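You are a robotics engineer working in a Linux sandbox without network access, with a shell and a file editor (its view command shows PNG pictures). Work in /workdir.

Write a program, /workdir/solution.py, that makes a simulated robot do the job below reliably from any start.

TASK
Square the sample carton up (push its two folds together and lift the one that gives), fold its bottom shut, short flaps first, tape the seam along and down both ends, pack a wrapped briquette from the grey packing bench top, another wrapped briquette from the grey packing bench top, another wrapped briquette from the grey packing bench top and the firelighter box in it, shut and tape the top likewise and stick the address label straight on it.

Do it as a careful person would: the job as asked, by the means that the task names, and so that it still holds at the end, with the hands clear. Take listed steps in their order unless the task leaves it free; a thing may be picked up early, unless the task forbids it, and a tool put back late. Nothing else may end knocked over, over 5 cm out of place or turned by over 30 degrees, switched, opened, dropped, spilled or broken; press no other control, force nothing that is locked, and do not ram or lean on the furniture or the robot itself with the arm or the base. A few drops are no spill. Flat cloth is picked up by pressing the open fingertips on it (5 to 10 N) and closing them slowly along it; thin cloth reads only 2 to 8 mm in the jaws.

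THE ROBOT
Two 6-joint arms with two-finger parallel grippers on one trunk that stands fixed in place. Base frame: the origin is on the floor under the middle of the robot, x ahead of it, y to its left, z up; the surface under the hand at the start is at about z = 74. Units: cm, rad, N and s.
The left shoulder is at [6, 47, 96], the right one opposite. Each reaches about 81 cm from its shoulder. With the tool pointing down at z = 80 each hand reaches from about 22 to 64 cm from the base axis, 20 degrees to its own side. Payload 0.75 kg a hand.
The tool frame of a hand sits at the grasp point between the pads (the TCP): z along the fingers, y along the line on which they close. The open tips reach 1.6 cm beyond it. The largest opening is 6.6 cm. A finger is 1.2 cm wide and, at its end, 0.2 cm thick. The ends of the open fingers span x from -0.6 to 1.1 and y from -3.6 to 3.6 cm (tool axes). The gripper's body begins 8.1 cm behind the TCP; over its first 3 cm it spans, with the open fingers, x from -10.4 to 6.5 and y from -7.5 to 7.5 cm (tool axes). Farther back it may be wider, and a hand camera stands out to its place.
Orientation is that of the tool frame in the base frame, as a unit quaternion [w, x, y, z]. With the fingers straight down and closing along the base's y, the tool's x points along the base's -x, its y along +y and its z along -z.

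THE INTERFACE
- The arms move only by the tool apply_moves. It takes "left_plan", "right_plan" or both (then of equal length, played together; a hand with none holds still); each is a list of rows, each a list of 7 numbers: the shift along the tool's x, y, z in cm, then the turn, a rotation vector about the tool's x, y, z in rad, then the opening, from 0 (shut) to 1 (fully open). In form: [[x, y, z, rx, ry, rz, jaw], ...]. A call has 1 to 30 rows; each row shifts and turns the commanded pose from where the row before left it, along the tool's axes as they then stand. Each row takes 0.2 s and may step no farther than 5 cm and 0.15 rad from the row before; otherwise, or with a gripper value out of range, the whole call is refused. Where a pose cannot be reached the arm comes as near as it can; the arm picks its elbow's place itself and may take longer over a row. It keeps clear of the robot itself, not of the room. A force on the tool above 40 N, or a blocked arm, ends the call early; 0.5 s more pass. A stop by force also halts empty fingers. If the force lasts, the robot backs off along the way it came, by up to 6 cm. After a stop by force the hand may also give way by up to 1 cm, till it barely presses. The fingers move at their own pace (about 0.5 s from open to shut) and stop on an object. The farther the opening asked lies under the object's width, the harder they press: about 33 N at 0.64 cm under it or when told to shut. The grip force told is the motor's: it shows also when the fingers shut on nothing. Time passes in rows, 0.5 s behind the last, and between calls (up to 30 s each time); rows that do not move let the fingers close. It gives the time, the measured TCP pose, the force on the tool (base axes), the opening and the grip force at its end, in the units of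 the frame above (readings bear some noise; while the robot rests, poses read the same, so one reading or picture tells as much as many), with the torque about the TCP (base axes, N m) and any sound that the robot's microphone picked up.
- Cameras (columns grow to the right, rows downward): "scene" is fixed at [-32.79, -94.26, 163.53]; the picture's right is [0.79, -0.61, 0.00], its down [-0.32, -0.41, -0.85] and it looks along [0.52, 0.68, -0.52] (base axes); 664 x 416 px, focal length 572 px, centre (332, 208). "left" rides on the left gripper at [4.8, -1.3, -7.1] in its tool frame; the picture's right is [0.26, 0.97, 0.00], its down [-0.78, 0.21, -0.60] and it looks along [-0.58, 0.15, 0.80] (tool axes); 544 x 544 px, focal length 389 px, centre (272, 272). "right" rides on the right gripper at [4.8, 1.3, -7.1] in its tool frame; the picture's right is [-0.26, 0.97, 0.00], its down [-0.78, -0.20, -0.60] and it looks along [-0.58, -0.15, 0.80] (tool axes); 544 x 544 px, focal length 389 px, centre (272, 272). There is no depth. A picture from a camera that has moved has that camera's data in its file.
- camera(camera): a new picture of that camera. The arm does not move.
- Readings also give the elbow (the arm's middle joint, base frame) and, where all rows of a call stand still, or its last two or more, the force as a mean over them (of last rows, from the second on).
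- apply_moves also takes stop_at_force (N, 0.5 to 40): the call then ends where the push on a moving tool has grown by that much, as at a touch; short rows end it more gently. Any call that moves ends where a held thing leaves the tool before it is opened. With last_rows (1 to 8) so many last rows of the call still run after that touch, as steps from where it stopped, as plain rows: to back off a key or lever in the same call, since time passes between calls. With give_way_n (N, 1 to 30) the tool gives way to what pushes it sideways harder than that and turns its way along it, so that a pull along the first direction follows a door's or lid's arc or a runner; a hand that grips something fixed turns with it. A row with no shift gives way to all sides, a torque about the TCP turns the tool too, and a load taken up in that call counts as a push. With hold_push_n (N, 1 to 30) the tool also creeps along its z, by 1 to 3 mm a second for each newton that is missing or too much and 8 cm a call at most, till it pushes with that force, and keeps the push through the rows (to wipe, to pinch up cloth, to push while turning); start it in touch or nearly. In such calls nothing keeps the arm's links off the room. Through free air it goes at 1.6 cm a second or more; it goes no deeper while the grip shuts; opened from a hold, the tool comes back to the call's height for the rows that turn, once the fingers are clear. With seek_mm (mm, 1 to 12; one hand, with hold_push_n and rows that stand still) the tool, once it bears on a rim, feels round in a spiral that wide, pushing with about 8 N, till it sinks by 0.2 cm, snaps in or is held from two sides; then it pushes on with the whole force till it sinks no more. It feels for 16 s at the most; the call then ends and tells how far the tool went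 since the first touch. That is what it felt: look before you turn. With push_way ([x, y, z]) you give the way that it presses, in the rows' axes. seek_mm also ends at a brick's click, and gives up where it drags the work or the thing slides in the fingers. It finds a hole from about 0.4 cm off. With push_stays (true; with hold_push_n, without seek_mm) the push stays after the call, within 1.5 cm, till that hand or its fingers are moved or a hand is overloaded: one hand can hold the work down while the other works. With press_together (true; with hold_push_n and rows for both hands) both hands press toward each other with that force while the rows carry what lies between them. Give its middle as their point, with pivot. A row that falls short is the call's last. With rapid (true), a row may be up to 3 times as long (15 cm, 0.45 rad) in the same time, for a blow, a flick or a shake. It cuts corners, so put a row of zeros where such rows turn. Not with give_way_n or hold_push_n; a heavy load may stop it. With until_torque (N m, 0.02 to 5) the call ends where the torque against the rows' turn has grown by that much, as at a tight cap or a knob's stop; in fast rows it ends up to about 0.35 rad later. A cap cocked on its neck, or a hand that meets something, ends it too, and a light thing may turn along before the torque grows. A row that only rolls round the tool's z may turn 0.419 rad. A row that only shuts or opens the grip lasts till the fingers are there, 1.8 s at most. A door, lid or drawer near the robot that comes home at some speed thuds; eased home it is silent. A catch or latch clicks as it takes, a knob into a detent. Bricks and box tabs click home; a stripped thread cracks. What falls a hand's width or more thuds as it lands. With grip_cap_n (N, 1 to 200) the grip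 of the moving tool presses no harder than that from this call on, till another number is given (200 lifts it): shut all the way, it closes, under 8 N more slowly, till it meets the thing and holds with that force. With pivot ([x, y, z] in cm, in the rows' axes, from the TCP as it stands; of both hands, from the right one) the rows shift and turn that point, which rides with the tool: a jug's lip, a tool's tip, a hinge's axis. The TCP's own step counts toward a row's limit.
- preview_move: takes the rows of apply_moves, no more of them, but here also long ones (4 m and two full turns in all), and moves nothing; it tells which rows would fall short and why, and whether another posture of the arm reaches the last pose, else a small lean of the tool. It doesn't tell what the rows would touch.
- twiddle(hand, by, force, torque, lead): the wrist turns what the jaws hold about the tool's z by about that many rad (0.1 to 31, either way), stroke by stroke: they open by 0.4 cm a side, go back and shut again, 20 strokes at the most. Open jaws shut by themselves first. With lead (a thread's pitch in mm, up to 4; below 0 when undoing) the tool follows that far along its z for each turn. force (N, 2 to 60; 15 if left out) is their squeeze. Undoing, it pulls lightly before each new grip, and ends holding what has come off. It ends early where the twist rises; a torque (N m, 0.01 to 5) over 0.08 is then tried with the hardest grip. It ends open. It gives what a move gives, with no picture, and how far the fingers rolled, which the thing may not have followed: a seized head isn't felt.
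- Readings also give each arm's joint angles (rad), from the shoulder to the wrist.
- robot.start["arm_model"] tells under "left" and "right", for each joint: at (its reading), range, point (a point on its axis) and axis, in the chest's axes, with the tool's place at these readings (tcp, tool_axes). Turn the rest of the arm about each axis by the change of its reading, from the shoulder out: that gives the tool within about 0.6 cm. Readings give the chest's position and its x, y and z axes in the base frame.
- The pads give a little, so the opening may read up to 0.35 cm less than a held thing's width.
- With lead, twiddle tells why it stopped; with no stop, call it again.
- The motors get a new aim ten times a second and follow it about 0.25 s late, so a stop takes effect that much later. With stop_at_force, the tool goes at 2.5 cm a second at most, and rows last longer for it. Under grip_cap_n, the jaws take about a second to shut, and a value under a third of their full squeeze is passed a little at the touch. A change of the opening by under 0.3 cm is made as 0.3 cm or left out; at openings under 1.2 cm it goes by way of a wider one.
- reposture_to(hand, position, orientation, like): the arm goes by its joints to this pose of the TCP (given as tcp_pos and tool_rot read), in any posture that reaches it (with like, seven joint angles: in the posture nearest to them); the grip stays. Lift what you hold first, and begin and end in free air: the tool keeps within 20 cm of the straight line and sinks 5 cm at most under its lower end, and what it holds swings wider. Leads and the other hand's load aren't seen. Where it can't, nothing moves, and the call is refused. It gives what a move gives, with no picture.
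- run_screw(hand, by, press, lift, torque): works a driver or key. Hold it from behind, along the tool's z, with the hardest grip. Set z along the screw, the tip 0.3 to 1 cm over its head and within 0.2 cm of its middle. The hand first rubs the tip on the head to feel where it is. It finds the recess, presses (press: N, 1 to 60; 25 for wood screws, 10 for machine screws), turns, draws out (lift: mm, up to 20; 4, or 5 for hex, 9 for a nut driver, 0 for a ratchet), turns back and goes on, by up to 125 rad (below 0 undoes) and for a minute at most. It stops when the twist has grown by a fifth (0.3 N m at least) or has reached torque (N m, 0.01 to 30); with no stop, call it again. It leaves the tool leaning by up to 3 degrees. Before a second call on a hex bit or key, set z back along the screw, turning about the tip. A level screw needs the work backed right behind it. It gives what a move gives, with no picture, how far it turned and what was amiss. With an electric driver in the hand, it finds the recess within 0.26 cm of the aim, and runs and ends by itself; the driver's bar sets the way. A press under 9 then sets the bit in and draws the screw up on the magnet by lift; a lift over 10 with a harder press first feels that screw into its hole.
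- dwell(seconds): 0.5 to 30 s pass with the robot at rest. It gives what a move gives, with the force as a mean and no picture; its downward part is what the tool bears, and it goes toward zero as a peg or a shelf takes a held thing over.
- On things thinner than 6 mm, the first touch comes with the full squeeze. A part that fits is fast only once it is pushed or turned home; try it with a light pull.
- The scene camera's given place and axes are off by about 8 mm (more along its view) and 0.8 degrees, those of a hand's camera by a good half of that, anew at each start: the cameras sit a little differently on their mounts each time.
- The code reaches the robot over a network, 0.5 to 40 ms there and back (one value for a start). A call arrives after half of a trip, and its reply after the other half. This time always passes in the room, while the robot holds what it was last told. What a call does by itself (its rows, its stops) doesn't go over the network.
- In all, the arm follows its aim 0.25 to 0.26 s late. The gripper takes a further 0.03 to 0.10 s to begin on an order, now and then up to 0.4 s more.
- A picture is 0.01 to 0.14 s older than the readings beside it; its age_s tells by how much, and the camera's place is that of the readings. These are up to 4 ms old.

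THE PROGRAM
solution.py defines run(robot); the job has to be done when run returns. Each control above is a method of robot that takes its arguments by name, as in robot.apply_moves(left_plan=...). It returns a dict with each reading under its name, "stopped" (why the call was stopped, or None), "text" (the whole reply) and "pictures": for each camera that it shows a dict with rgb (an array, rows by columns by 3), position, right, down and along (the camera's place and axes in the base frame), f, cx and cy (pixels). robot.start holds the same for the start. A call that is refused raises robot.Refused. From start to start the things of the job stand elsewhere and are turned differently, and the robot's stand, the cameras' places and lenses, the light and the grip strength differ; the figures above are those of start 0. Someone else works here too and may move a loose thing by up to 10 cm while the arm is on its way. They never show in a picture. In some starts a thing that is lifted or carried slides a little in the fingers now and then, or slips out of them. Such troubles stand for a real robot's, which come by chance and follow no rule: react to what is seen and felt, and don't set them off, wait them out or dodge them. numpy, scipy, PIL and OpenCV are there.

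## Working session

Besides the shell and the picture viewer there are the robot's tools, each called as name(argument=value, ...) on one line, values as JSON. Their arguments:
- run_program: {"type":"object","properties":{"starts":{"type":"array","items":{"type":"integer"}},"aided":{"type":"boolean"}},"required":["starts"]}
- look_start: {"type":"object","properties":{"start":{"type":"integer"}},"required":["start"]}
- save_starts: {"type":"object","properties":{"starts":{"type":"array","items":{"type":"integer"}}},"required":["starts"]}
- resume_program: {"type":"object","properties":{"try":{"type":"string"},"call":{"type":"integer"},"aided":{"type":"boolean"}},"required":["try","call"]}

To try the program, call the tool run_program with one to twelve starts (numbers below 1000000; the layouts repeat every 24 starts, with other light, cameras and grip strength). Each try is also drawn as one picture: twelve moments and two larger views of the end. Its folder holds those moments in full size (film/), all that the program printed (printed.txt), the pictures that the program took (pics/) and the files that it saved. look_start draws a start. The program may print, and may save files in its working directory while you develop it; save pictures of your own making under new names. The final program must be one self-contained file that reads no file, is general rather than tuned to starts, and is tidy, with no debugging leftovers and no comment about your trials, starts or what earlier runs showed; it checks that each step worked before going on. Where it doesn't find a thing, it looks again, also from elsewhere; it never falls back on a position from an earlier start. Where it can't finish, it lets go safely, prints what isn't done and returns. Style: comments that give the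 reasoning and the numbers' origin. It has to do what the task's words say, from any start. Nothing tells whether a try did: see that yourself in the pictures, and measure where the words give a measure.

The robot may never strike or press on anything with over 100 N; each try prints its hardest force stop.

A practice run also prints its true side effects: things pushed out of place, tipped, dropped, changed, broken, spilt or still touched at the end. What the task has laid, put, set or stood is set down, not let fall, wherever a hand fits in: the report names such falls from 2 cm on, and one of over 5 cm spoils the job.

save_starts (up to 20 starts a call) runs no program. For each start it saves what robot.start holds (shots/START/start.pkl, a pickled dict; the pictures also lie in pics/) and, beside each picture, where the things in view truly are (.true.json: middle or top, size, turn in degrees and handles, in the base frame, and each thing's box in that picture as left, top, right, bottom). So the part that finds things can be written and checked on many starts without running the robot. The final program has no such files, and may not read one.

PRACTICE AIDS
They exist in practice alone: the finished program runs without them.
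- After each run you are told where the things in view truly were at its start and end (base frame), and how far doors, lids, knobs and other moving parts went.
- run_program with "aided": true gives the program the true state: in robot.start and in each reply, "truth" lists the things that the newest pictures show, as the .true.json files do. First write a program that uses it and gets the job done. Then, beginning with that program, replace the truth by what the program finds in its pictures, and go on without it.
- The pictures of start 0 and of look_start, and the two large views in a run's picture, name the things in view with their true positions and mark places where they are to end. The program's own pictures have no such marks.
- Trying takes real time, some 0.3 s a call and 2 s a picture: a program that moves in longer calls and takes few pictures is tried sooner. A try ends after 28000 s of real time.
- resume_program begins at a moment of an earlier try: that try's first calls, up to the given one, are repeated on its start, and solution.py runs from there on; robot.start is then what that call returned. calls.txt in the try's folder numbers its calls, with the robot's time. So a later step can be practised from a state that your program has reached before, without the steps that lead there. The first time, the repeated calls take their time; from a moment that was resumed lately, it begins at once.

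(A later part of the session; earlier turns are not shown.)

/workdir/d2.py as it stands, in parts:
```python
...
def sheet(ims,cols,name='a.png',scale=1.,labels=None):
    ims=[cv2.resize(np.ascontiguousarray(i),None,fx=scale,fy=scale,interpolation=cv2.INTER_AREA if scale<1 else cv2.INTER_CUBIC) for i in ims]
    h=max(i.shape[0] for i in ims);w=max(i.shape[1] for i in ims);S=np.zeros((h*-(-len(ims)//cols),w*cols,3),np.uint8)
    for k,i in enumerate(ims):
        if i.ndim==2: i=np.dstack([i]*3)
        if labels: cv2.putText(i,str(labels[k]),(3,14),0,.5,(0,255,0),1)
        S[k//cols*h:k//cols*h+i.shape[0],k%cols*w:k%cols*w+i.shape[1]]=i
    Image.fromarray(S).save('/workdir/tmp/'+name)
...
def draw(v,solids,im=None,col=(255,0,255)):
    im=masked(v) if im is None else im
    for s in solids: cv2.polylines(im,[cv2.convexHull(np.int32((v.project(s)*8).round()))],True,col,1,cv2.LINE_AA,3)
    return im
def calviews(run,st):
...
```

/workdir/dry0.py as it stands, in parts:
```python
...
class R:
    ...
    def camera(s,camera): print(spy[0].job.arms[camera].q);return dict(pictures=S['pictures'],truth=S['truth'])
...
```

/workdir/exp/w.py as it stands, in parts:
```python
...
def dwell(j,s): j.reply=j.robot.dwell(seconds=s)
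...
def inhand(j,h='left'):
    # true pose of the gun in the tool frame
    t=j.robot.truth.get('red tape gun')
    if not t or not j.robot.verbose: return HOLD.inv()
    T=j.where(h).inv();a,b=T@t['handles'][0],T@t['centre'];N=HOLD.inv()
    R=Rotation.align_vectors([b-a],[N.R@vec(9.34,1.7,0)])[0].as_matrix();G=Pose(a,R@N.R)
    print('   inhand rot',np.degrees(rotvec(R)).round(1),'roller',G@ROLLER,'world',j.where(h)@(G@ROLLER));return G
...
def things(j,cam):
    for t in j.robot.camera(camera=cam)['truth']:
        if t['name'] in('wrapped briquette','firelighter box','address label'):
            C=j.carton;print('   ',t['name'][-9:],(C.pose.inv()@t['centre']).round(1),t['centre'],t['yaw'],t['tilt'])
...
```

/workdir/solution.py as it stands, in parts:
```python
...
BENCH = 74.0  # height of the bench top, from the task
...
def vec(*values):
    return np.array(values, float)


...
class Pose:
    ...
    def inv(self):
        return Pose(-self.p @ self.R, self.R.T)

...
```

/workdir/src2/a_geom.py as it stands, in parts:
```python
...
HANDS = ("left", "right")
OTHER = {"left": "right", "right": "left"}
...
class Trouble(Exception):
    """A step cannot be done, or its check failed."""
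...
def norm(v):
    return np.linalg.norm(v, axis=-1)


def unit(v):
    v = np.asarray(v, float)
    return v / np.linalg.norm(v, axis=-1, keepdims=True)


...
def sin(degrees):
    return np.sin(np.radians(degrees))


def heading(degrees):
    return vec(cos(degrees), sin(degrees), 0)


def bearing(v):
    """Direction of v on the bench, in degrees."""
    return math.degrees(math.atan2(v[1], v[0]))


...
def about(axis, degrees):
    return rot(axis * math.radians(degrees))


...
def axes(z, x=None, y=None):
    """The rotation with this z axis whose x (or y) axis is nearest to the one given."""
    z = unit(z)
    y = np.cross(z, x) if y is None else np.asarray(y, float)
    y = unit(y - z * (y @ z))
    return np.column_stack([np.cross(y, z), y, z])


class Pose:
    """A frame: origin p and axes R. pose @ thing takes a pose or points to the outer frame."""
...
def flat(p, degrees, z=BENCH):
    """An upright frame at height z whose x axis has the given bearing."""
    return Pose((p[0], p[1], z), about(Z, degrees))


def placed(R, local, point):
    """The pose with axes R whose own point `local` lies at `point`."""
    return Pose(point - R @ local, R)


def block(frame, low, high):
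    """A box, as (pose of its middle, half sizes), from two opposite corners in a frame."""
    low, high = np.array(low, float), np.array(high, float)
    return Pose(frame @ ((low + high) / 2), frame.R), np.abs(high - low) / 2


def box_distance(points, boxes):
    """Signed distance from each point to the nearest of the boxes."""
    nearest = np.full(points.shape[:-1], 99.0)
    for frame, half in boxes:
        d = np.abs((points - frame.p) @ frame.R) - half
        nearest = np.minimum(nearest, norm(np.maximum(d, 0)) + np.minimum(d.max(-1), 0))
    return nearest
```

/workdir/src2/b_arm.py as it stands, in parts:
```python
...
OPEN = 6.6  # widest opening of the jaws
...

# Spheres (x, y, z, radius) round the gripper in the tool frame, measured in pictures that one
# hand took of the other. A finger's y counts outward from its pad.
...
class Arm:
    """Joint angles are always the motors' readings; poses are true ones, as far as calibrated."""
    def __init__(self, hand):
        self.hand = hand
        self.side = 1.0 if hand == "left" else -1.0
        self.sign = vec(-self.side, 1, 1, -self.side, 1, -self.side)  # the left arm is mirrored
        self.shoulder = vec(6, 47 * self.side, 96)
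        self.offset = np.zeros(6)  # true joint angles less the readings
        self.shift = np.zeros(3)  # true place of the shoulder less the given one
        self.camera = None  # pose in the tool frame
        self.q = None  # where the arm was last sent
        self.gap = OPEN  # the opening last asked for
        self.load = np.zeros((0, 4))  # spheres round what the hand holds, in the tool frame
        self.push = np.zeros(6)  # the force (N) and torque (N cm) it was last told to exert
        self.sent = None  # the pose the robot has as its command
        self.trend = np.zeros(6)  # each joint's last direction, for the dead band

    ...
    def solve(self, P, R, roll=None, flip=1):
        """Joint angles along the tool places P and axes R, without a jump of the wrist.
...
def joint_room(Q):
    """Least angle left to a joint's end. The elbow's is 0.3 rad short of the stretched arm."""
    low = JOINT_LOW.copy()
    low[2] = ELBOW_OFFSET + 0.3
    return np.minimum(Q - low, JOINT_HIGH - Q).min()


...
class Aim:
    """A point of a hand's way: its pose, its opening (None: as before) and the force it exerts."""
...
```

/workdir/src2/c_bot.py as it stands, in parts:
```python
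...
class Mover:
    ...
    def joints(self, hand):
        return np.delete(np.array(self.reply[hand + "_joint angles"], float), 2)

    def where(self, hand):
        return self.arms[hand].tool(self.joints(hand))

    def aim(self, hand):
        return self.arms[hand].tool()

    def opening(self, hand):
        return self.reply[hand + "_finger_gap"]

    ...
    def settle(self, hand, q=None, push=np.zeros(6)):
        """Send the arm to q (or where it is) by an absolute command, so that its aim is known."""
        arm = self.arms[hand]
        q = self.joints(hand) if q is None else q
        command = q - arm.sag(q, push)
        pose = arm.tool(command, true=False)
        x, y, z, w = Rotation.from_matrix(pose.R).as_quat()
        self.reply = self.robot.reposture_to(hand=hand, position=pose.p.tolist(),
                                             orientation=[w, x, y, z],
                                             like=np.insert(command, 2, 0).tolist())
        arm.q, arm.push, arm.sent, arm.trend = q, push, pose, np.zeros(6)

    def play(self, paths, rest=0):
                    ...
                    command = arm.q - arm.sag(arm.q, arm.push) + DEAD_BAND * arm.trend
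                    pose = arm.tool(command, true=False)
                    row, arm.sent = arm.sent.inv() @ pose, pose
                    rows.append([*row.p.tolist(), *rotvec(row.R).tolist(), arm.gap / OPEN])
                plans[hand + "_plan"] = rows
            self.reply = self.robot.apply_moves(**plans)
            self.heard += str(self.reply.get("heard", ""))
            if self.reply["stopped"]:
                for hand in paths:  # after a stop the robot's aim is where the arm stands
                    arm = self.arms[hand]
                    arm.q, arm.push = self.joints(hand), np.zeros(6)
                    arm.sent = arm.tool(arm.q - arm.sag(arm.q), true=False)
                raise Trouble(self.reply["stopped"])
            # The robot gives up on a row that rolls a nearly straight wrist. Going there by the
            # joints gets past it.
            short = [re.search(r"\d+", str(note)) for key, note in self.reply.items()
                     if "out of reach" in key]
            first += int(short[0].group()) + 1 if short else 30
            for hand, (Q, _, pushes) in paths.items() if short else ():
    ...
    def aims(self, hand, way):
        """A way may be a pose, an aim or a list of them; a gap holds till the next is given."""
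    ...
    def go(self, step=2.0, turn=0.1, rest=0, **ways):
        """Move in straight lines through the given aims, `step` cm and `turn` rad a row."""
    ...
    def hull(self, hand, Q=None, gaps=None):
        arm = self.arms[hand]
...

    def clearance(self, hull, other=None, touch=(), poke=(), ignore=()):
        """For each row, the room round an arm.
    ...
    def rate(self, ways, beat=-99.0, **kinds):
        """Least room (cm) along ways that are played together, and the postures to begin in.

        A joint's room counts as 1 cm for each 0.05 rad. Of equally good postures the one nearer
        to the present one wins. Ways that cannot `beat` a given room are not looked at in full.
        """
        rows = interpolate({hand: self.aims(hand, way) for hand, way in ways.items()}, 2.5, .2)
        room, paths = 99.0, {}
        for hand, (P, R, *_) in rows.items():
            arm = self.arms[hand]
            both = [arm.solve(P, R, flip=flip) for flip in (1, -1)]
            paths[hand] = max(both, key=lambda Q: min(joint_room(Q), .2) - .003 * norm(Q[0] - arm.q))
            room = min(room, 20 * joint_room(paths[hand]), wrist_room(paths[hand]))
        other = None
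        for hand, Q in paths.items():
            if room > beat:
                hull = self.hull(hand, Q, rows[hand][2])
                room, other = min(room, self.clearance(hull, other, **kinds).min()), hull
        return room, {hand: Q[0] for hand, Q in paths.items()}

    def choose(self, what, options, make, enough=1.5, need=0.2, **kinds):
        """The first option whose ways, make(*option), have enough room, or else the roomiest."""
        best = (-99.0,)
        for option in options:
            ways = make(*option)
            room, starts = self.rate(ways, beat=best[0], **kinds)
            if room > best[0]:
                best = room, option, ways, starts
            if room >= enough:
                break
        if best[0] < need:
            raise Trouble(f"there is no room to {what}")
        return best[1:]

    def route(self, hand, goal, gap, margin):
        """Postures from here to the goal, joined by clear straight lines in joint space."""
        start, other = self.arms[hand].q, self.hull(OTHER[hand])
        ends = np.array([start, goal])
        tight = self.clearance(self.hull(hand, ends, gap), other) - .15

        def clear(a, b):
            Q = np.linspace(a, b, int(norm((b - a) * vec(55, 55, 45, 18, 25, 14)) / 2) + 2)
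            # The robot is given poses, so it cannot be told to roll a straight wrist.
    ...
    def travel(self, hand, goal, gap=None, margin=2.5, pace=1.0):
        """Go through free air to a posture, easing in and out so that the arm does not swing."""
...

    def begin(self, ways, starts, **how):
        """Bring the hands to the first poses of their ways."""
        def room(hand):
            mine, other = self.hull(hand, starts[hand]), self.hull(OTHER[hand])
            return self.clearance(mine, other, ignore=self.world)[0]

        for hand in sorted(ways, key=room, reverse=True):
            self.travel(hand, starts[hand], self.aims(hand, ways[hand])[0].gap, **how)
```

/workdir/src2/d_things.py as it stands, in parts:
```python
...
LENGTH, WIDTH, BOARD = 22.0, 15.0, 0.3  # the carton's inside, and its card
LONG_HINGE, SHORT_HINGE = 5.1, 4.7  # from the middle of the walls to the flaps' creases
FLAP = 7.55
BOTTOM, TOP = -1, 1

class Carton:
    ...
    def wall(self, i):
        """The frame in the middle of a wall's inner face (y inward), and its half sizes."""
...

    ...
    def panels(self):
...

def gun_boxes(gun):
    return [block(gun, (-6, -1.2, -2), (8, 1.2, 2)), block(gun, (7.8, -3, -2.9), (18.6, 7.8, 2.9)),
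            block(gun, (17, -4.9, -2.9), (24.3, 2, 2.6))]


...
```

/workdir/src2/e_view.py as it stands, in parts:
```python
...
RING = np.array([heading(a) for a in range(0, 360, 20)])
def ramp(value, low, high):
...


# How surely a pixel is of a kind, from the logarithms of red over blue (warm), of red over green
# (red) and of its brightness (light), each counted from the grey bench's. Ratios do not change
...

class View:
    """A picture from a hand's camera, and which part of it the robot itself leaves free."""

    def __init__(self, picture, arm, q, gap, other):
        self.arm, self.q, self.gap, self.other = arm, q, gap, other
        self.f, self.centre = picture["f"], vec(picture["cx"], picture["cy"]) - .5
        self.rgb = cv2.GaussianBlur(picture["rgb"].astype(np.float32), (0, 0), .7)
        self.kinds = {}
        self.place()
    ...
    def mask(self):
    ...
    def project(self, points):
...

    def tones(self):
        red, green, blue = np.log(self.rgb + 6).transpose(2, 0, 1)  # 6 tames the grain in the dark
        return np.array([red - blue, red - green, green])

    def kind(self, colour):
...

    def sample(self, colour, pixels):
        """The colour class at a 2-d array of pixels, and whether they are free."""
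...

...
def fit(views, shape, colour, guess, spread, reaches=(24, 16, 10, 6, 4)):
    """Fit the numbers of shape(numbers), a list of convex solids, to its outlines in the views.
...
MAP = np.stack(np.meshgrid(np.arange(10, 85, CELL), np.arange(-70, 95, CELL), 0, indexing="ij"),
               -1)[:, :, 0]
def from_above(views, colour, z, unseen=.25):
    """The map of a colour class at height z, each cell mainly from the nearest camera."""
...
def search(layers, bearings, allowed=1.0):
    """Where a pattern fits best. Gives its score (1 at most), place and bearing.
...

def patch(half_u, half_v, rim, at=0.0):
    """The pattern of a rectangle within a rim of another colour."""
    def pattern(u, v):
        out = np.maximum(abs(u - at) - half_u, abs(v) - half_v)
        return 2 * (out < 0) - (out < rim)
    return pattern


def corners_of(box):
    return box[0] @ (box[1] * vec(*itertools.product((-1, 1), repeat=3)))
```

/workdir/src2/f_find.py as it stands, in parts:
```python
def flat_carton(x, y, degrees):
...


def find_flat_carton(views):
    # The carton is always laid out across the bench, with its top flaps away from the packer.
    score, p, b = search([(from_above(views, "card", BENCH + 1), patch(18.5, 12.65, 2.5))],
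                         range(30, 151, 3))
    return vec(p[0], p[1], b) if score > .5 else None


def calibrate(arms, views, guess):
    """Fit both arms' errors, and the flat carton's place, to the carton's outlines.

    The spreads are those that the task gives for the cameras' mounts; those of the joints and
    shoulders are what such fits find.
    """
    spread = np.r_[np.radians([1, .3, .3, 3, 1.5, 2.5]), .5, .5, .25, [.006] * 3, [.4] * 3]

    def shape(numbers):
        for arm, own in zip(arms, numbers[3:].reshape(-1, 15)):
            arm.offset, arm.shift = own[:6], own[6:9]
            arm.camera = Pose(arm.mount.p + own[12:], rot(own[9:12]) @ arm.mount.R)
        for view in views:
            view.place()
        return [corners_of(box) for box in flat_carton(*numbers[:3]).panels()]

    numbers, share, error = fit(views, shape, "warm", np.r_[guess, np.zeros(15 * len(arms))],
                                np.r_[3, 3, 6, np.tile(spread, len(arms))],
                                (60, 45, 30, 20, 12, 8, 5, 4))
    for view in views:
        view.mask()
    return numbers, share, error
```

View /workdir/tmp/a.png

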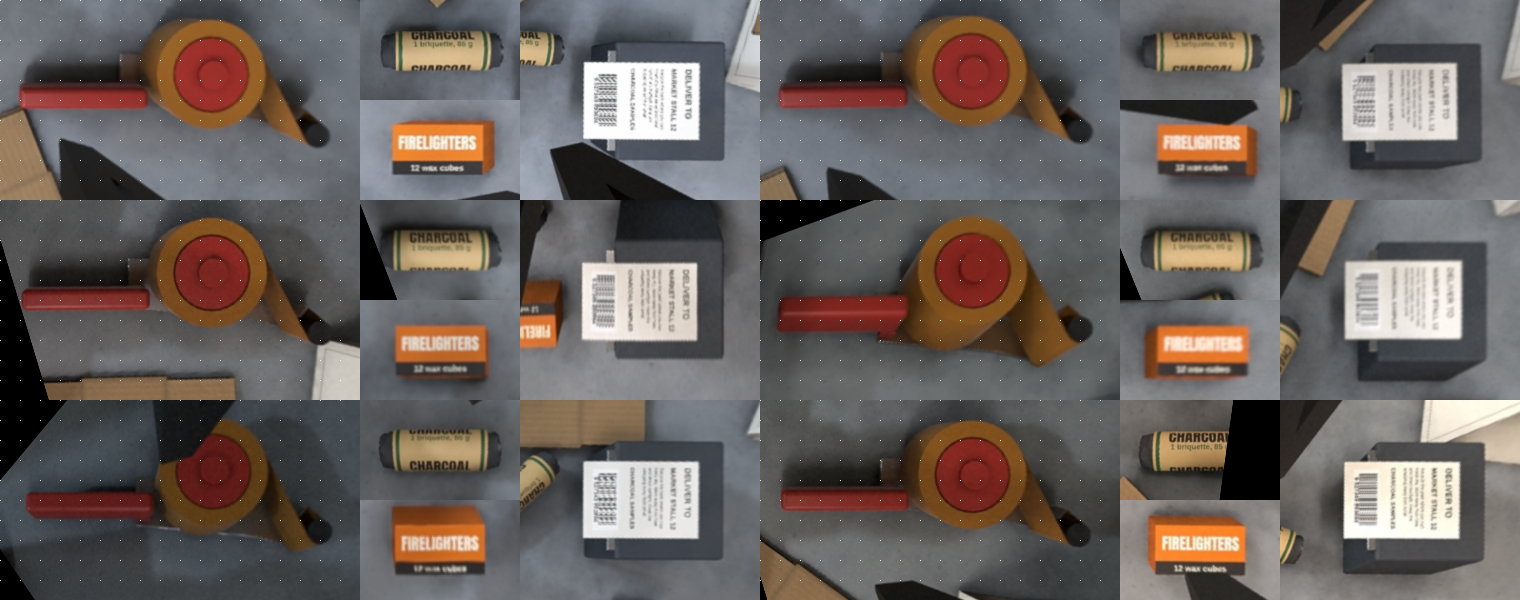

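```bash
cd /workdir && python3 - <<'EOF'
s=open('src2/e_view.py').read()
a=s.index('# How surely');b=s.index('class View')
s=s[:a]+'''# Colour classes, from the logarithms of red over blue (warm), of red over green (red) and of the
# brightness (light), each counted from the grey bench's. Ratios do not change with shade or
# exposure. Warm and red measure 0.55 and 0.2 on card, 1.3 and 0.45 on tape, 1.7 and 0.75 on the
# firelighter box, 1.1 and 1.0 on the gun's plastic.
COLOURS = {
    "warm": lambda warm, red, light: ramp(warm, .2, .42),
    "card": lambda warm, red, light: ramp(warm, .2, .42) * ramp(warm, 1.1, .85),
    "orange": lambda warm, red, light: ramp(warm, .8, 1.05) * ramp(warm - red, .3, .5),
    "red": lambda warm, red, light: ramp(red, .3, .7) * ramp(warm - red, .65, .35),
    "solid": lambda warm, red, light: np.minimum(ramp(warm, .15, .45) + ramp(light, .2, -.9), 1),
    "light": lambda warm, red, light: np.clip(light, -1, 1.2),
}


'''+s[b:]
a=s.index('def patch');b=s.index('def corners_of')
s=s[:a]+'''def patch(half_u, half_v, rim, at=(0, 0), rounded=0.0):
    """The pattern of a rectangle, grown by `rounded`, within a rim of another colour."""
    def pattern(u, v):
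        out = np.hypot(np.maximum(abs(u - at[0]) - half_u, 0), np.maximum(abs(v - at[1]) - half_v, 0))
        return 2 * (out <= rounded) - (out < rounded + rim)
    return pattern


'''+s[b:]
open('src2/e_view.py','w').write(s)
EOF
cat >> src2/f_find.py <<'EOF'


class Kind:
    """How a kind of thing is found, and the room it takes, in its own frame at height z.

    marks: (colour, height, pattern) for the search; solids, colour: for the fit of its outline;
    boxes: pairs of opposite corners.
    """

    def __init__(self, z, marks, bearings, solids, colour, boxes):
        self.z, self.marks, self.bearings = z, marks, bearings
        self.solids, self.colour, self.boxes = solids, colour, boxes

    def blocks(self, pose):
        return [block(pose, *corners) for corners in self.boxes]

    def refine(self, views, p, degrees):
        views = sorted(views, key=lambda view: not view.sees(p) or norm(view.pose.p - p) / 999)[:4]
        numbers, share, _ = fit(views, lambda n: [flat(n, n[2], self.z) @ s for s in self.solids],
                                self.colour, vec(p[0], p[1], degrees), vec(1, 1, 8), (12, 8, 5, 4))
        return flat(numbers, numbers[2], self.z), share

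    def find(self, views, allowed):
        layers = [(from_above(views, colour, z), pattern) for colour, z, pattern in self.marks]
        score, p, degrees = search(layers, self.bearings, allowed)
        pose, share = self.refine(views, p + self.z * Z, degrees)
        self.last = score, share  # DEV
        return pose if score > .35 and share > .25 else None


def brick(low, high):
    return corners_of(block(Pose(), low, high))


BRIQUETTE = Kind(BENCH + 1.9, [("card", 76.4, patch(4.6, 1.6, 1.5)), ("solid", 76, patch(6, 1.9, 1.5))],
                 range(0, 180, 10),
                 [np.vstack([r * RING[:, ::-1] + u * X
                             for u, r in ((-6, 1.4), (-4.8, 1.9), (4.8, 1.9), (6, 1.4))])],
                 "solid", [((-6, -1.9, -1.9), (6, 1.9, 1.9))])
FIRELIGHTERS = Kind(BENCH + 1.5, [("orange", 76.5, patch(4.5, 2.5, 2)), ("solid", 76, patch(4.5, 2.5, 2))],
                    range(0, 180, 10), [brick((-4.5, -2.5, -1.5), (4.5, 2.5, 1.5))],
                    "solid", [((-4.5, -2.5, -1.5), (4.5, 2.5, 1.5))])
# The gun lies on its side: x runs from the handle's middle to the head, y toward the tape roll.
TAPE_GUN = Kind(BENCH + 2.9, [("red", 78, patch(6.3, 1.1, 1.5, (.3, 0))),
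                              ("red", 79.3, patch(0, 0, 1.5, (13.2, 2.5), 3.75))],
                range(-180, 180, 6),
                [brick((-6, -1.05, -1.9), (6.6, 1.05, 1.9)), 3.75 * RING + vec(13.2, 2.5, 2.4)],
                "red", [((-6, -1.2, -2), (8, 1.2, 2)), ((7.8, -3, -2.9), (18.6, 7.8, 2.9)),
                        ((17, -4.9, -2.9), (24.3, 2, 2.6))])
# The label lies on its dark feeder, and its -x end stands out over the feeder's front.
LABEL = Kind(BENCH + 7.5, [("light", 81.5, patch(5.7, 3.8, 2))], range(-85, 86, 6),
             [brick((-5.7, -3.8, -.02), (5.7, 3.8, 0))],
             "light", [((-3.5, -6, -7.5), (8.5, 6, 0)), ((-5.7, -3.8, -.3), (0, 3.8, .1))])


def away_from(boxes, distance, z=BENCH + 1):
    """The cells of the map that are at least so far from the boxes."""
    return box_distance(MAP + z * Z, boxes) > distance


def find_room(views):
    """The bench's front edge, and the fixed things round the bench, as boxes."""
    light = from_above(views, "light", BENCH, 0)
    # The leaflet is 42 cm wide and leans back by 28 degrees from a bright, straight foot.
    _, p, degrees = search([(light, lambda u, v: np.sign(u) * (abs(u) < 1.6) * (abs(v) < 21))],
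                           range(-16, 17, 2), MAP[..., 0] > 45)
    leaflet = block(flat(p, degrees) @ Pose(R=about(Y, 28)), (0, -22, 0), (16, 22, 30.5))
    # A wooden bench with other work adjoins on the right, and a wall 119 cm to the left of that.
    wood = np.median(from_above(views, "warm", BENCH, 1)[36:90], axis=0) > .5
    right = MAP[0, np.argmin(np.convolve(wood, np.ones(20))[19:] > 0), 1]
    rows = np.median(light[:, (MAP[0, :, 1] > right) & (MAP[0, :, 1] < right + 100)], axis=1)
    rise = rows[22:54] - rows[18:50]  # in front of the bench the floor is dark
    front = MAP[20 + rise.argmax(), 0, 0] if rise.max() > .3 else 18.0
    return front, {"leaflet": [leaflet],
                   "room": [block(Pose(), (0, -150, 0), (150, right - 2, 90)),
                            block(Pose(), (-50, right + 118, 0), (150, 150, 250)),
                            block(Pose(), (front + 59, -150, 0), (150, 150, 250))]}
EOF
python3 - <<'EOF'
s=open('/workdir/src2/e_view.py').read()
s=s.replace('''    def tones(self):''','''    def sees(self, point):
        column, row = self.project(point).astype(int)
        return 0 <= min(row, column) and max(row, column) < len(self.free) and self.free[row, column]

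    def tones(self):''')
open('/workdir/src2/e_view.py','w').write(s)
EOF
rm tmp/cv*.pkl; cat > tmp/q.py <<'EOF'
from d2 import *
import time
for st in(24,25,26,27,28,30,31,33,39,44):
    V,T,B,F,x=calviews(62,st);t0=time.time();front,W=find_room(V);W['carton']=flat_carton(*x).panels()
    lf=W['leaflet'][0][0]@vec(-8,0,-15.25);print(st,front,lf[:2],round(bearing(W['leaflet'][0][0].x)),W['room'][0][0].p[1]*2+152,end=' | ')
    for n,K in(('gun',TAPE_GUN),('label',LABEL),('box',FIRELIGHTERS),(1,BRIQUETTE),(2,BRIQUETTE),(3,BRIQUETTE),(4,BRIQUETTE),(5,FIRELIGHTERS)):
        P=K.find(V,away_from(sum(W.values(),[]),1.5));print('%.2f/%.2f'%K.last,end=' ')
        if P is None or n in(4,5): continue
        W[n]=K.blocks(P);Q=F.inv()@P
        t={'gun':T['red tape gun'],'label':T['address label'],'box':T['firelighter box']}.get(n) or min(B,key=lambda t:norm(Q.p-t['centre']))
        print('(%.1f %.1f %.0f)'%(*((Q.p-t.get('handles',[t['centre']])[0])@Q.R)[:2],(bearing(Q.x)-t['yaw']+45)%90-45),end=' ')
    print('%.1fs'%(time.time()-t0))
EOF
./py tmp/q.py | sed 's/0\././g'
```

```text
24 24.5 [ 81.5 -66. ] 0 -25.5 | .77/.52 (.4 .3 -0) .94/.90 (-.1 -.0 1) .51/.89 (-.0 -.1 -0) .66/.68 (.1 .0 0) .64/.46 (.1 .1 -0) .62/.59 (.2 .0 1) .43/.24 .29/.12 2.9s
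25 18.0 [ 71.5 -69.5] 0 -44.0 | .82/.52 (-.1 -.1 1) .88/.93 (-.0 .1 -1) .46/.82 (.1 .0 -0) .66/.54 (.0 -.0 1) .59/.52 (.2 -.1 -0) .57/.39 (.0 .1 0) .52/.22 .29/.12 2.9s
26 18.0 [ 7. -7.] 0 -44.5 | .82/.65 (-.2 .1 1) .90/.70 (-.1 .2 0) .52/.55 (-.3 -.1 -1) .69/.58 (-.0 .2 0) .61/.31 (.2 -.0 -0) .54/.40 (-.2 -.1 1) .51/.28 .30/.21 3.0s
27 18.0 [59.  28.5] 4 -44.5 | .83/.50 (-.0 -.2 2) 1.00/.92 (-.0 .1 -0) .41/.72 (.1 .0 1) .61/.50 (-.0 -.0 0) .61/.35 (-.1 -.1 0) .58/.34 (.2 -.1 0) .56/.00 .20/.00 3.0s
28 18.0 [57.5 22.5] 8 -49.0 | .85/.59 (-.2 -.3 2) 1.03/.85 (-.0 .0 -0) .39/.68 (.1 .1 -0) .70/.51 (.2 .1 0) .68/.51 (.1 .0 -0) .65/.45 (.2 -.0 0) .52/.00 .16/.05 2.9s
30 18.0 [61.5  3.5] 0 -54.5 | .74/.43 (.0 .1 1) .91/.88 (-.0 .1 -0) .50/.63 (.1 .1 0) .63/.51 (-.0 .1 0) .57/.43 (-.1 .0 -0) .54/.39 (.2 -.0 -0) .44/.00 .14/.04 2.9s
31 25.5 [71.  31.5] 6 -25.5 | .77/.61 (-.1 -.6 3) 1.09/.95 (-.1 -.0 1) .55/.83 (-.0 .0 0) .71/.65 (-.0 -.1 0) .67/.61 (-.2 -.0 -1) .58/.47 (-.0 .1 1) .34/.27 .25/.19 2.9s
33 18.0 [59.5 4. ] -2 -34.0 | .82/.50 (.4 -.2 1) .93/.94 (.0 .1 -0) .56/.66 (.1 .3 1) .65/.58 (.1 -.0 0) .65/.48 (-.0 -.0 0) .53/.45 (.0 .0 0) .18/.06 .24/.13 2.8s
39 18.0 [ 71.  -55.5] 0 -35.0 | .83/.49 (-.0 -.2 1) 1.12/.94 (-.0 .1 0) .59/.83 (.1 .1 -0) .65/.45 (-.0 -.1 0) .56/.43 (.2 -.0 0) .56/.38 (.1 -.0 0) .50/.19 .34/.10 2.8s
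44 18.0 [ 72.5 -69. ] 0 -44.5 | .79/.35 (.1 -.2 1) .88/.91 (-.1 .1 -0) .53/.78 (-.1 .3 -1) .62/.43 (-.0 .1 -1) .59/.36 (.2 -.1 -0) .53/.25 (43.8 -13.1 -42) .45/.43 .29/.11 2.8s
```

```bash
cd /workdir && cat > tmp/g.py <<'EOF'
from d2 import *
ims=[];G=[];Bq=[]
for st in(24,25,26,27,28,30,33,39,44):
    V,T,B,F,x=calviews(62,st);g=T['red tape gun'];P=F@flat(g['handles'][0],g['yaw'],76.9)
    def sh(n): return [P@np.vstack([brick((n[0],n[2],n[4]+n[10]),(n[1],n[3],n[5]-n[10])),brick((n[0]+n[10],n[2]+n[10],n[4]),(n[1]-n[10],n[3]-n[10],n[5]))]),P@(n[6]*RING+n[7:10])]
    U=[v for v in V if v.sees(P.p) or v.sees(P@vec(13,2,2))]
    n,share,e=fit(U,sh,'red',vec(-6,6.6,-1.05,1.05,-1.9,1.9,3.75,13.2,2.5,2.4,.3),np.full(11,.5),(10,6,4,4));G.append(np.r_[n,share])
    if st in(25,28): ims+=[draw(v,sh(n)) for v in sorted(U,key=lambda v:norm(v.pose.p-P.p))[:1]]
    b=B[0];P=F@flat(b['centre'],b['yaw'],75.9);U=[v for v in V if v.sees(P.p)]
    def sh(n): return [P@flat(n[:2],n[2],n[7])@np.vstack([r*RING[:,::-1]+u*X for u,r in((-n[3],n[4]),(-n[5],n[6]),(n[5],n[6]),(n[3],n[4]))])]
    n,share,e=fit(U,sh,'solid',vec(0,0,0,6,1.4,4.8,1.9,0),vec(.3,.3,2,.5,.5,.5,.5,.2),(10,6,4,4));Bq.append(np.r_[n,share])
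    if st in(25,): v=sorted(U,key=lambda v:norm(v.pose.p-P.p))[0];ims+=[draw(v,sh(n)),np.uint8(v.kind('solid')*255)]
for a in G,Bq: print(np.median(a,0),np.std(a,0))
sheet([i[:380] for i in ims],4,'a.png',.75)
EOF
./py tmp/g.py
```

```text
[-5.77  7.04 -1.07  0.92 -1.73  1.55  3.63 12.93  2.65  2.39  0.25  0.93] [0.07 0.06 0.09 0.09 0.07 0.05 0.03 0.08 0.13 0.04 0.06 0.02]
[ 0.04  0.03  0.13  5.86  1.41  4.61  1.96 -0.14  0.53] [0.1  0.16 0.34 0.04 0.07 0.11 0.13 0.1  0.07]
```

View /workdir/tmp/a.png

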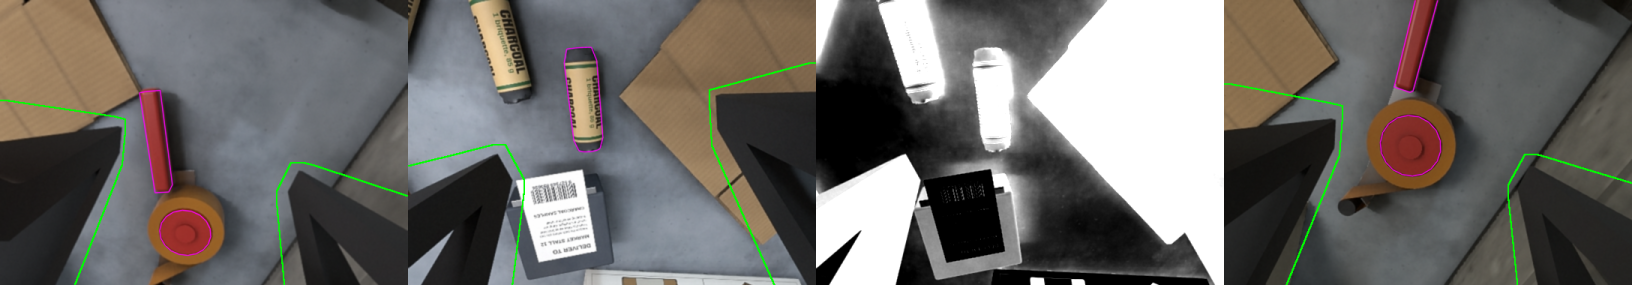

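```bash
cd /workdir && python3 - <<'EOF'
s=open('src2/e_view.py').read()
s=s.replace("ramp(light, .2, -.9)","ramp(light, .1, -1.5)")
open('src2/e_view.py','w').write(s)
s=open('src2/f_find.py').read()
s=s.replace('''[np.vstack([r * RING[:, ::-1] + u * X
                             for u, r in ((-6, 1.4), (-4.8, 1.9), (4.8, 1.9), (6, 1.4))])],''','''[np.vstack([1.9 * RING[:, ::-1] + u * X for u in (-4.7, 4.7)])],''')
s=s.replace("[brick((-6, -1.05, -1.9), (6.6, 1.05, 1.9)), 3.75 * RING + vec(13.2, 2.5, 2.4)]","[brick((-5.75, -.95, -1.55), (7, .95, 1.55)), 3.63 * RING + vec(12.95, 2.7, 2.4)]")
a=s.index('def find_room')
s=s[:a]+'''def find_room(views):
    """The bench's front edge, the map's cells where things may lie, and the fixed things."""
    # A wooden bench with other work adjoins on the right, and a wall 119 cm to the left of that.
    wood = np.median(from_above(views, "warm", BENCH, 1)[36:90], axis=0) > .5
    right = MAP[0, np.argmin(np.convolve(wood, np.ones(20))[19:] > 0), 1]
    along = MAP[0, :, 1] - right
    light = from_above(views, "light", BENCH, 0)
    rise = np.roll(light, -2, axis=0) - np.roll(light, 2, axis=0)
    edge = np.median(rise[20:52, abs(along - 50) < 50], axis=1)  # the floor before it is dark
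    front = MAP[20 + edge.argmax(), 0, 0] + .5 if edge.max() > .3 else 18.0
    # The leaflet is 42 cm wide and leans back by 28 degrees from a bright, straight foot.
    _, p, degrees = search([(ramp(rise, .1, .3), patch(.8, 21, 2))], range(-16, 17, 2),
                           (MAP[..., 0] > front + 27) & (abs(along - 65) < 35))
    foot = flat(p, degrees)
    usable = (abs(along - 60) < 58) & away_from([block(foot, (0, -30, 0), (50, 30, 9))], 1.5)
    return front, usable, {
        "leaflet": [block(foot @ Pose(R=about(Y, 28)), (0, -22, 0), (16, 22, 30.5))],
        "room": [block(Pose(), (0, -150, 0), (150, right - 2, 90)),
                 block(Pose(), (-50, right + 118, 0), (150, 150, 250)),
                 block(Pose(), (front + 59, -150, 0), (150, 150, 250))]}
'''
open('src2/f_find.py','w').write(s)
EOF
sed -i 's/front,W=find_room/front,ok,W=find_room/; s/K.find(V,away/K.find(V,ok\&away/' tmp/q.py; ./py tmp/q.py | sed 's/\b0\././g'
```

```text
24 25.0 [68.  29.5] 4 -25.5 | .77/.87 (-.1 -.1 1) .94/.90 (-.1 -.0 1) .56/.85 (-.0 -.1 0) .69/.75 (.1 .0 0) .68/.56 (.9 .1 0) .66/.64 (.8 .0 1) .41/.10 .27/.19 3.1s
25 18.0 [61.5 20. ] -4 -44.0 | .82/.90 (-.1 -.1 0) .88/.93 (-.0 .1 -1) .50/.84 (.1 .0 -0) .72/.60 (.8 .0 1) .63/.62 (-.0 .1 0) .63/.58 (.2 -.1 -1) .27/.17 .16/.09 3.0s
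26 18.0 [60.5 15. ] -4 -44.5 | .82/.87 (-.1 .1 0) .90/.70 (-.1 .2 0) .56/.59 (-.3 -.1 -1) .74/.67 (-.1 .2 0) .66/.53 (.0 -.1 -1) .59/.65 (-.2 -.0 -0) .48/.00 .16/.03 3.0s
27 18.0 [59.  28.5] 4 -44.5 | .83/.93 (-.0 -.1 0) 1.00/.92 (-.0 .1 -0) .46/.78 (.1 .1 -1) .66/.68 (.2 .0 1) .66/.58 (.0 -.1 0) .63/.54 (.1 -.1 -0) .56/.00 .22/.00 3.1s
28 18.0 [57.5 22.5] 8 -49.0 | .85/.93 (-.0 -.2 1) 1.03/.85 (-.0 .0 -0) .43/.69 (.1 .1 -0) .75/.69 (.1 .0 0) .72/.61 (.1 .0 -1) .70/.59 (.1 -.0 -0) .52/.00 .17/.00 3.0s
30 18.0 [84.5 42. ] 0 -54.5 | .74/.92 (.1 .0 0) .91/.88 (-.0 .1 -0) .56/.56 (.1 .0 -0) .68/.75 (-.0 .1 0) .62/.52 (.1 .1 -0) .59/.46 (-.0 -.0 0) .52/.40 .34/.27 3.1s
31 26.0 [71. 32.] 6 -25.5 | .77/.90 (-.1 -.2 -0) 1.09/.95 (-.1 -.0 1) .61/.69 (-.0 .0 0) .74/.75 (.1 -.1 1) .72/.84 (-.1 .0 -1) .64/.79 (-.0 .1 0) .17/.21 .28/.17 3.0s
33 18.0 [59.5 39.5] -2 -34.0 | .82/.89 (.2 -.1 0) .93/.94 (.0 .1 -0) .61/.45 (.1 .5 5) .70/.69 (.1 -.0 0) .70/.69 (.1 -.0 -0) .58/.56 (-.0 .0 0) .17/.07 .26/.16 3.1s
39 18.0 [60.5 29.5] 0 -35.0 | .83/.89 (-.0 -.2 -0) 1.12/.94 (-.0 .1 0) .65/.76 (.1 .1 -1) .69/.60 (-.0 -.0 0) .62/.60 (.0 -.0 -1) .59/.73 (.1 -.0 0) .20/.17 .37/.15 3.3s
44 18.0 [54.  20.5] 0 -44.5 | .79/.86 (-.0 -.2 0) .88/.91 (-.1 .1 -0) .58/.78 (-.1 .2 -1) .67/.62 (-.0 .1 -0) .65/.63 (.0 -.1 -0) .48/.64 (.2 -.1 -1) .22/.09 .21/.17 3.1s
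```

```bash
cd /workdir && cp -r src2 src2_old && python3 - <<'EOF'
s=open('src2/f_find.py').read()
s=s.replace('''[np.vstack([1.9 * RING[:, ::-1] + u * X for u in (-4.7, 4.7)])],''','''[np.vstack([r * RING[:, ::-1] + u * X
                             for u, r in ((-5.9, 1.4), (-4.7, 1.9), (4.7, 1.9), (5.9, 1.4))])],''')
s=s.replace("(MAP[..., 0] > front + 27)","(abs(MAP[..., 0] - front - 41) < 14)")
a=s.index('        score, p, degrees = search(layers');b=s.index('def brick')
s=s[:a]+'''        for _ in range(4):
            score, p, degrees = search(layers, self.bearings, allowed)
            if score < .36:
                break
            pose, share = self.refine(views, p + self.z * Z, degrees)
            if share > .25 and score + share > .8:
                return pose
            allowed = allowed & (norm(MAP - p) > 4)
        return None


'''+s[b:]
s=s.replace('''class Kind:''','''def fit_carton(views, guess):
    """The carton's place, skew and upper flaps, from a near guess; and the share of outline found."""
    def carton(numbers):
        new = guess.moved(vec(*numbers[:2], 0), numbers[2])
        new.skew += numbers[3]
        if new.up:
            new.flaps[new.up] += numbers[4:]
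        else:
            new.pose.p[2] = BENCH + BOARD + WIDTH / 2 * sin(new.skew)
        return new

    loose = np.where(guess.flaps[guess.up or TOP] == 90, .1, (15, 8, 15, 8))  # 90 is held shut
    skew = .1 if guess.skew < 3 or guess.up == TOP else 3 if guess.up else 10
    numbers, share, _ = fit(views, lambda n: [corners_of(box) for box in carton(n).panels()], "warm",
                            np.zeros(8), np.r_[2, 2, 8, skew, loose])
    numbers[4:] *= loose > 1
    return carton(numbers), share


def place_carton(views, guess):
    """Shift and turn a guess, by up to 14 cm and 40 degrees, till most of it looks like card."""
    shifts = vec(*itertools.product(np.arange(-14, 15), np.arange(-14, 15), [0]))
    best = -1, guess
    for degrees in range(-40, 41, 5):
        points = guess.moved(0, degrees).points()[None] + shifts[:, None]
        seen = [view.sample("warm", view.project(points)) for view in views]
        score = sum(np.where(free, value, .8).mean(1) for value, free in seen)
        if score.max() > best[0]:
            best = score.max(), guess.moved(shifts[score.argmax()], degrees)
    return best[1]


class Kind:''')
s=s.replace('''def away_from''','''GOODS = ["first briquette", "second briquette", "third briquette", "firelighter box"]
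KINDS = {"tape gun": TAPE_GUN, "label": LABEL, GOODS[3]: FIRELIGHTERS,
         **dict.fromkeys(GOODS[:3], BRIQUETTE)}


def away_from''').replace('''.1))])


GOODS''','''.1))])
GOODS''')
open('src2/f_find.py','w').write(s)

s=open('src2/d_things.py').read()
s=s[:s.index('def gun_boxes')].rstrip('\n')+'''

    def points(self):
        grid = vec(*itertools.product(np.linspace(-1, 1, 5), [0], (-1, 0, 1)))
        return np.vstack([frame @ (half * grid) for frame, half in self.panels()])

    def at(self, pose):
        other = copy.deepcopy(self)
        other.pose = pose
        return other

    def moved(self, shift, degrees):
        return self.at(Pose(self.pose.p + shift, about(Z, degrees) @ self.pose.R))

    @property
    def up(self):
        """The end that is uppermost, or 0 while the carton lies on a wall."""
        return round(self.pose.z[2])

    @property
    def lid(self):
        """The upright frame in the middle of the upper end's seam, once that is shut."""
        return Pose(self.pose.p + LID * Z, axes(Z, x=self.pose.x))
'''
s=s.replace("FLAP = 7.55\n","LID = 5.25  # and to the outside of the shut flaps\nFLAP = 7.55\n")
open('src2/d_things.py','w').write(s)

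s=open('src2/b_arm.py').read()
s=s.replace('''        self.camera = None  # pose in the tool frame
''','''        self.mount = self.camera = None  # the camera's given and true pose in the tool frame
        self.cast = np.zeros(2)  # how warm and how red the grey bench looks to that camera
''')
open('src2/b_arm.py','w').write(s)

s=open('src2/c_bot.py').read()
s=s.replace('''                for hand in paths:  # after a stop the robot's aim is where the arm stands
                    arm = self.arms[hand]
''','''                for hand, arm in self.arms.items():  # a stop makes both aim where they stand
''')
s=s.replace("and the postures to begin in.","and the joint angles along them.")
s=s.replace("return room, {hand: Q[0] for hand, Q in paths.items()}","return room, paths")
s=s.replace("room, starts = self.rate(ways, beat","room, paths = self.rate(ways, beat").replace("best = room, option, ways, starts","best = room, option, ways, paths")
a=s.index('    def choose(');b=s.index('    def route(')
s=s[:a]+'''    def choose(self, what, options, make, enough=1.5, need=0.0, **kinds):
        """The first option whose ways, make(*option), have enough room, or else the roomiest."""
        most, best = need, None
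        for option in options:
            room = self.rate(make(*option), beat=most, **kinds)[0]
            if room > most:
                most, best = room, option
            if room >= enough:
                break
        if best is None:
            raise Trouble(f"there is no room to {what}")
        return best

    def choose_pair(self, what, options, make, enough=1.5, need=0.0, **kinds):
        """An option for each hand's way, make(hand, *option), such that the two go together."""
        options = list(options)
        good = [sorted(options, key=lambda o: -min(enough, self.rate({hand: make(hand, *o)}, need,
                                                                     **kinds)[0]))[:5]
                for hand in HANDS]
        pair = self.choose(what, itertools.product(*good),
                           lambda *two: {hand: make(hand, *o) for hand, o in zip(HANDS, two)},
                           enough, need, **kinds)
        return dict(zip(HANDS, pair))

'''+s[b:]
s=s[:s.index('    def begin(')]+'''    def retreat(self, hand):
        """Draw a hand straight out of a tight place, the way that gains most room."""
        here, other = self.aim(hand), self.hull(OTHER[hand])
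        if self.clearance(self.hull(hand), other)[0] < 1:
            def gain(shift):
                path = self.arms[hand].solve(here.p + np.outer((.2, .5, 1), shift),
                                             np.array([here.R] * 3), self.arms[hand].q[3])
                room = self.clearance(self.hull(hand, path), other)
                return np.minimum(room, 2).sum() + min(0, 200 * joint_room(path))

            ways = [-here.z, Z, Z - here.z] + [Z + heading(b) for b in range(0, 360, 60)]
            self.go(**{hand: here + max(5 * unit(ways), key=gain)})

    def park(self, hand):
        self.retreat(hand)
        self.travel(hand, vec(.25, -.3, 1.75, 0, 1.65, 0))  # high up, before its own shoulder

    def begin(self, ways):
        """Bring the hands to the first poses of their ways. An idle hand makes way."""
        paths = self.rate(ways, beat=99)[1]

        def room(hand):
            path = paths[hand] if len(ways) == 1 else paths[hand][0]
            return self.clearance(self.hull(hand, path), self.hull(OTHER[hand]), ignore=self.world).min()

        for n, hand in enumerate(sorted(ways, key=room, reverse=True)):
            if n == 0 and room(hand) < 4 and not self.arms[OTHER[hand]].push.any():
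                self.park(OTHER[hand])
            self.retreat(hand)
            self.travel(hand, paths[hand][0], self.aims(hand, ways[hand])[0].gap)

    def follow(self, ways, **how):
        self.begin(ways)
        self.go(**{hand: way[1:] for hand, way in ways.items()}, **how)

    def wait(self, seconds):
        self.reply = self.robot.dwell(seconds=seconds)
'''
open('src2/c_bot.py','w').write(s)
EOF
cat > src2/g_look.py <<'EOF'


# ----------------------------------------------------------------------------------------------
# Looking for the things
# ----------------------------------------------------------------------------------------------

def camera_pose(picture):
    return Pose(picture["position"], axes(picture["along"], x=picture["right"]))


class Looker(Mover):
    def __init__(self, robot):
        super().__init__(robot)
        self.things = {}  # the poses of the loose things on the bench
        self.front = self.usable = None  # the bench's front edge, and its free part on the map
        self.carton = None
        self.carton_was = []  # what else the carton may be like, if the last move of it failed

    def shoot(self, hand):
        arm, other = self.arms[hand], OTHER[hand]
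        picture = self.robot.camera(camera=hand)["pictures"][hand]
        # The picture's own pose is newer than the last move's readings.
        read = camera_pose(picture) @ arm.mount.inv()
        q = Arm(hand).solve(read.p[None], read.R[None], self.joints(hand)[3])[0]
        return View(picture, arm, q, self.opening(hand), self.hull(other, self.joints(other)))

    def viewpoint(self, hand, at, eye, roll):
        """The open hand's pose that shows `at` above the picture's middle, clear of the fingers."""
        arm = self.arms[hand]
        sight = axes(arm.camera.z - .2 * arm.camera.y, x=X)
        R = axes(at - eye, x=unit(arm.shoulder - eye) - Z) @ about(Z, roll) @ sight.T
        return {hand: [Aim(placed(R, arm.camera.p, eye), OPEN)]}

    def look(self, hand, at, eye):
        """A picture of a place from `eye`, or from as near to that as there is room."""
        easy = vec(28, 25 * self.arms[hand].side, 114)

        def way(part, roll):
            return self.viewpoint(hand, at, eye + part * (easy - eye), roll)

        options = itertools.product((0, .15, .3, .5, .75, 1), (0, 35, -35, 70, -70))
        self.begin(way(*self.choose("look", options, way, enough=2.5)))
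        self.wait(.5)
        return self.shoot(hand)

    def overview(self, x=37):
        """Pictures of the whole bench from above."""
        return [self.look(hand, vec(x, y, BENCH), vec(x - 9, eye, 115))
                for hand, y, eye in (("left", 62, 53), ("left", 34, 35), ("left", 8, 14),
                                     ("right", 0, -7), ("right", -20, -24), ("right", -40, -41))]

    def circle(self, hand, at):
        """Pictures of a place from seven postures that differ as much as the room allows."""
        postures, chosen, views = [], [self.arms[hand].q], []
        self.park(OTHER[hand])
        for eye in self.random.uniform((19, -30, 98), (55, 60, 122), (600, 3)):
            if 27 < norm(eye - at) < 55 and unit(eye - at)[2] > .5:
                room, paths = self.rate(self.viewpoint(hand, at, eye, self.random.uniform(-150, 150)), 3)
                postures += list(paths[hand]) if room > 3 else []
        for _ in range(min(7, len(postures))):
            apart = norm((np.array(postures)[:, None] - chosen) * vec(2, 2, 2, 1, 1.5, .6))
            chosen.append(postures[apart.min(1).argmax()])
        del chosen[0]
        while chosen:
            with contextlib.suppress(Trouble):  # one posture less does no harm
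                self.travel(hand, chosen.pop(norm(chosen - self.arms[hand].q).argmin()))
                self.wait(.5)
                views.append(self.shoot(hand))
        return views

    def survey(self):
        """Calibrate the arms on the flat carton, and find everything."""
        # Till more is known, keep above all that may stand on the bench and before the leaflet.
        self.world["room"] = [block(Pose(), (x, y, 0), (150, 150, z)) for x, y, z in
                              ((0, -150, 88), (56, -150, 102), (75, -150, 200), (-50, 68, 200))]
        for hand in HANDS:
            if self.arms[hand].mount is None:
                mount = self.where(hand).inv() @ camera_pose(self.robot.start["pictures"][hand])
                self.arms[hand].mount = self.arms[hand].camera = mount
        for hand in HANDS:
            self.settle(hand)
        self.park("right")
        views = self.overview(37 + self.random.uniform(-2, 2))
        for arm in self.arms.values():  # the bench makes up the bluer half of these pictures
            tones = np.hstack([view.tones()[:2, view.free > 0] for view in views if view.arm is arm])
            arm.cast = np.median(tones[:, tones[0] < np.median(tones[0])], axis=1)
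        guess = find_flat_carton(views)
        for hand in HANDS[::-1]:
            views += self.circle(hand, vec(guess[0], guess[1], BENCH))
        self.note_carton(calibrate(list(self.arms.values()), views, guess))
        self.front, self.usable, fixed = find_room(views)
        self.world.update(fixed)
        for name in KINDS:
            self.note(name, KINDS[name].find(views, self.free_cells(name)))
        for name in KINDS:
            if name not in self.things:
                self.seek(name)

    def note(self, name, pose):
        """Record where a thing lies on the bench, or with None that it is not there."""
        self.things.pop(name, None)
        self.world.pop(name, None)
        if pose is not None:
            self.things[name], self.world[name] = pose, KINDS[name].blocks(pose)

    def note_carton(self, carton, *instead):
        self.carton, self.carton_was, self.world["carton"] = carton, list(instead), carton.panels()

    def boxes(self, *but):
        return [box for name, boxes in self.world.items() if name not in ("bench", *but) for box in boxes]

    def free_cells(self, name, distance=1.5):
        return self.usable & away_from(self.boxes(name), distance)

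    def seek(self, name):
        """Look for a thing all over the bench, then from other places."""
        for x in (40, 32):
            self.note(name, KINDS[name].find(self.overview(x), self.free_cells(name)))
            if name in self.things:
                return
        raise Trouble(f"the {name} is not to be seen")

    def see(self, name, hand):
        """Look at a thing again: it may have rolled, or someone may have moved it."""
        for height, radius in ((27, 13), (41, 24)) if name in self.things else ():
            p = self.things[name].p
            view = self.look(hand, p, p + height * Z + 8 * unit(self.arms[hand].shoulder - p))
            pose = KINDS[name].find([view], self.free_cells(name) & (norm((MAP - p)[..., :2]) < radius))
            if pose is not None:
                return self.note(name, pose)
        return self.seek(name)

    def see_carton(self):
        """Look at the carton from both ends, and from higher up if it is not as expected."""
        lid, views, guesses = self.carton.lid, [], [self.carton] + self.carton_was
        for eyes in (((-28, -6, 17), (24, 11, 19)), ((-26, 4, 30), (8, 14, 34))):
            views += [self.look(hand, self.carton.pose.p, lid @ eye)
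                      for hand, eye in zip(HANDS[::-1], eyes) if not len(self.arms[hand].load)]
            fits = [fit_carton(views, guess) for guess in guesses]
            if max(share for _, share in fits) < .7:
                fits += [fit_carton(views, place_carton(views, guess)) for guess in guesses]
            carton, share = max(fits, key=lambda found: found[1])
            if share > (.7 if len(views) < 3 else .5):
                self.note_carton(carton)
                return views
        raise Trouble("the carton is not to be made out")
EOF
python3 - <<'EOF'
s=open('/workdir/src2/f_find.py').read()
s=s.replace('''    return vec(p[0], p[1], b) if score > .5 else None
''','''    if score < .45:
        raise Trouble("the flat carton is not to be seen")
    return vec(p[0], p[1], b)
''')
s=s.replace("numbers, share, error = fit(views, shape","numbers, share, _ = fit(views, shape").replace('''    for view in views:
        view.mask()
    return numbers, share, error
''','''    if share < .6:
        shape(0 * numbers)
        raise Trouble("the pictures of the flat carton do not agree")
    for view in views:
        view.mask()
    return flat_carton(*numbers[:3])
''').replace('''                                np.r_[3, 3, 6, np.tile(spread, len(arms))],
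                                (60''','''                            np.r_[3, 3, 6, np.tile(spread, len(arms))],
                            (60''').replace("[.4] * 3]","[.5] * 3]")
open('/workdir/src2/f_find.py','w').write(s)
EOF
sed -i '1s/^/import contextlib\n/' src2/a_geom.py
```

```text
(no output)
```

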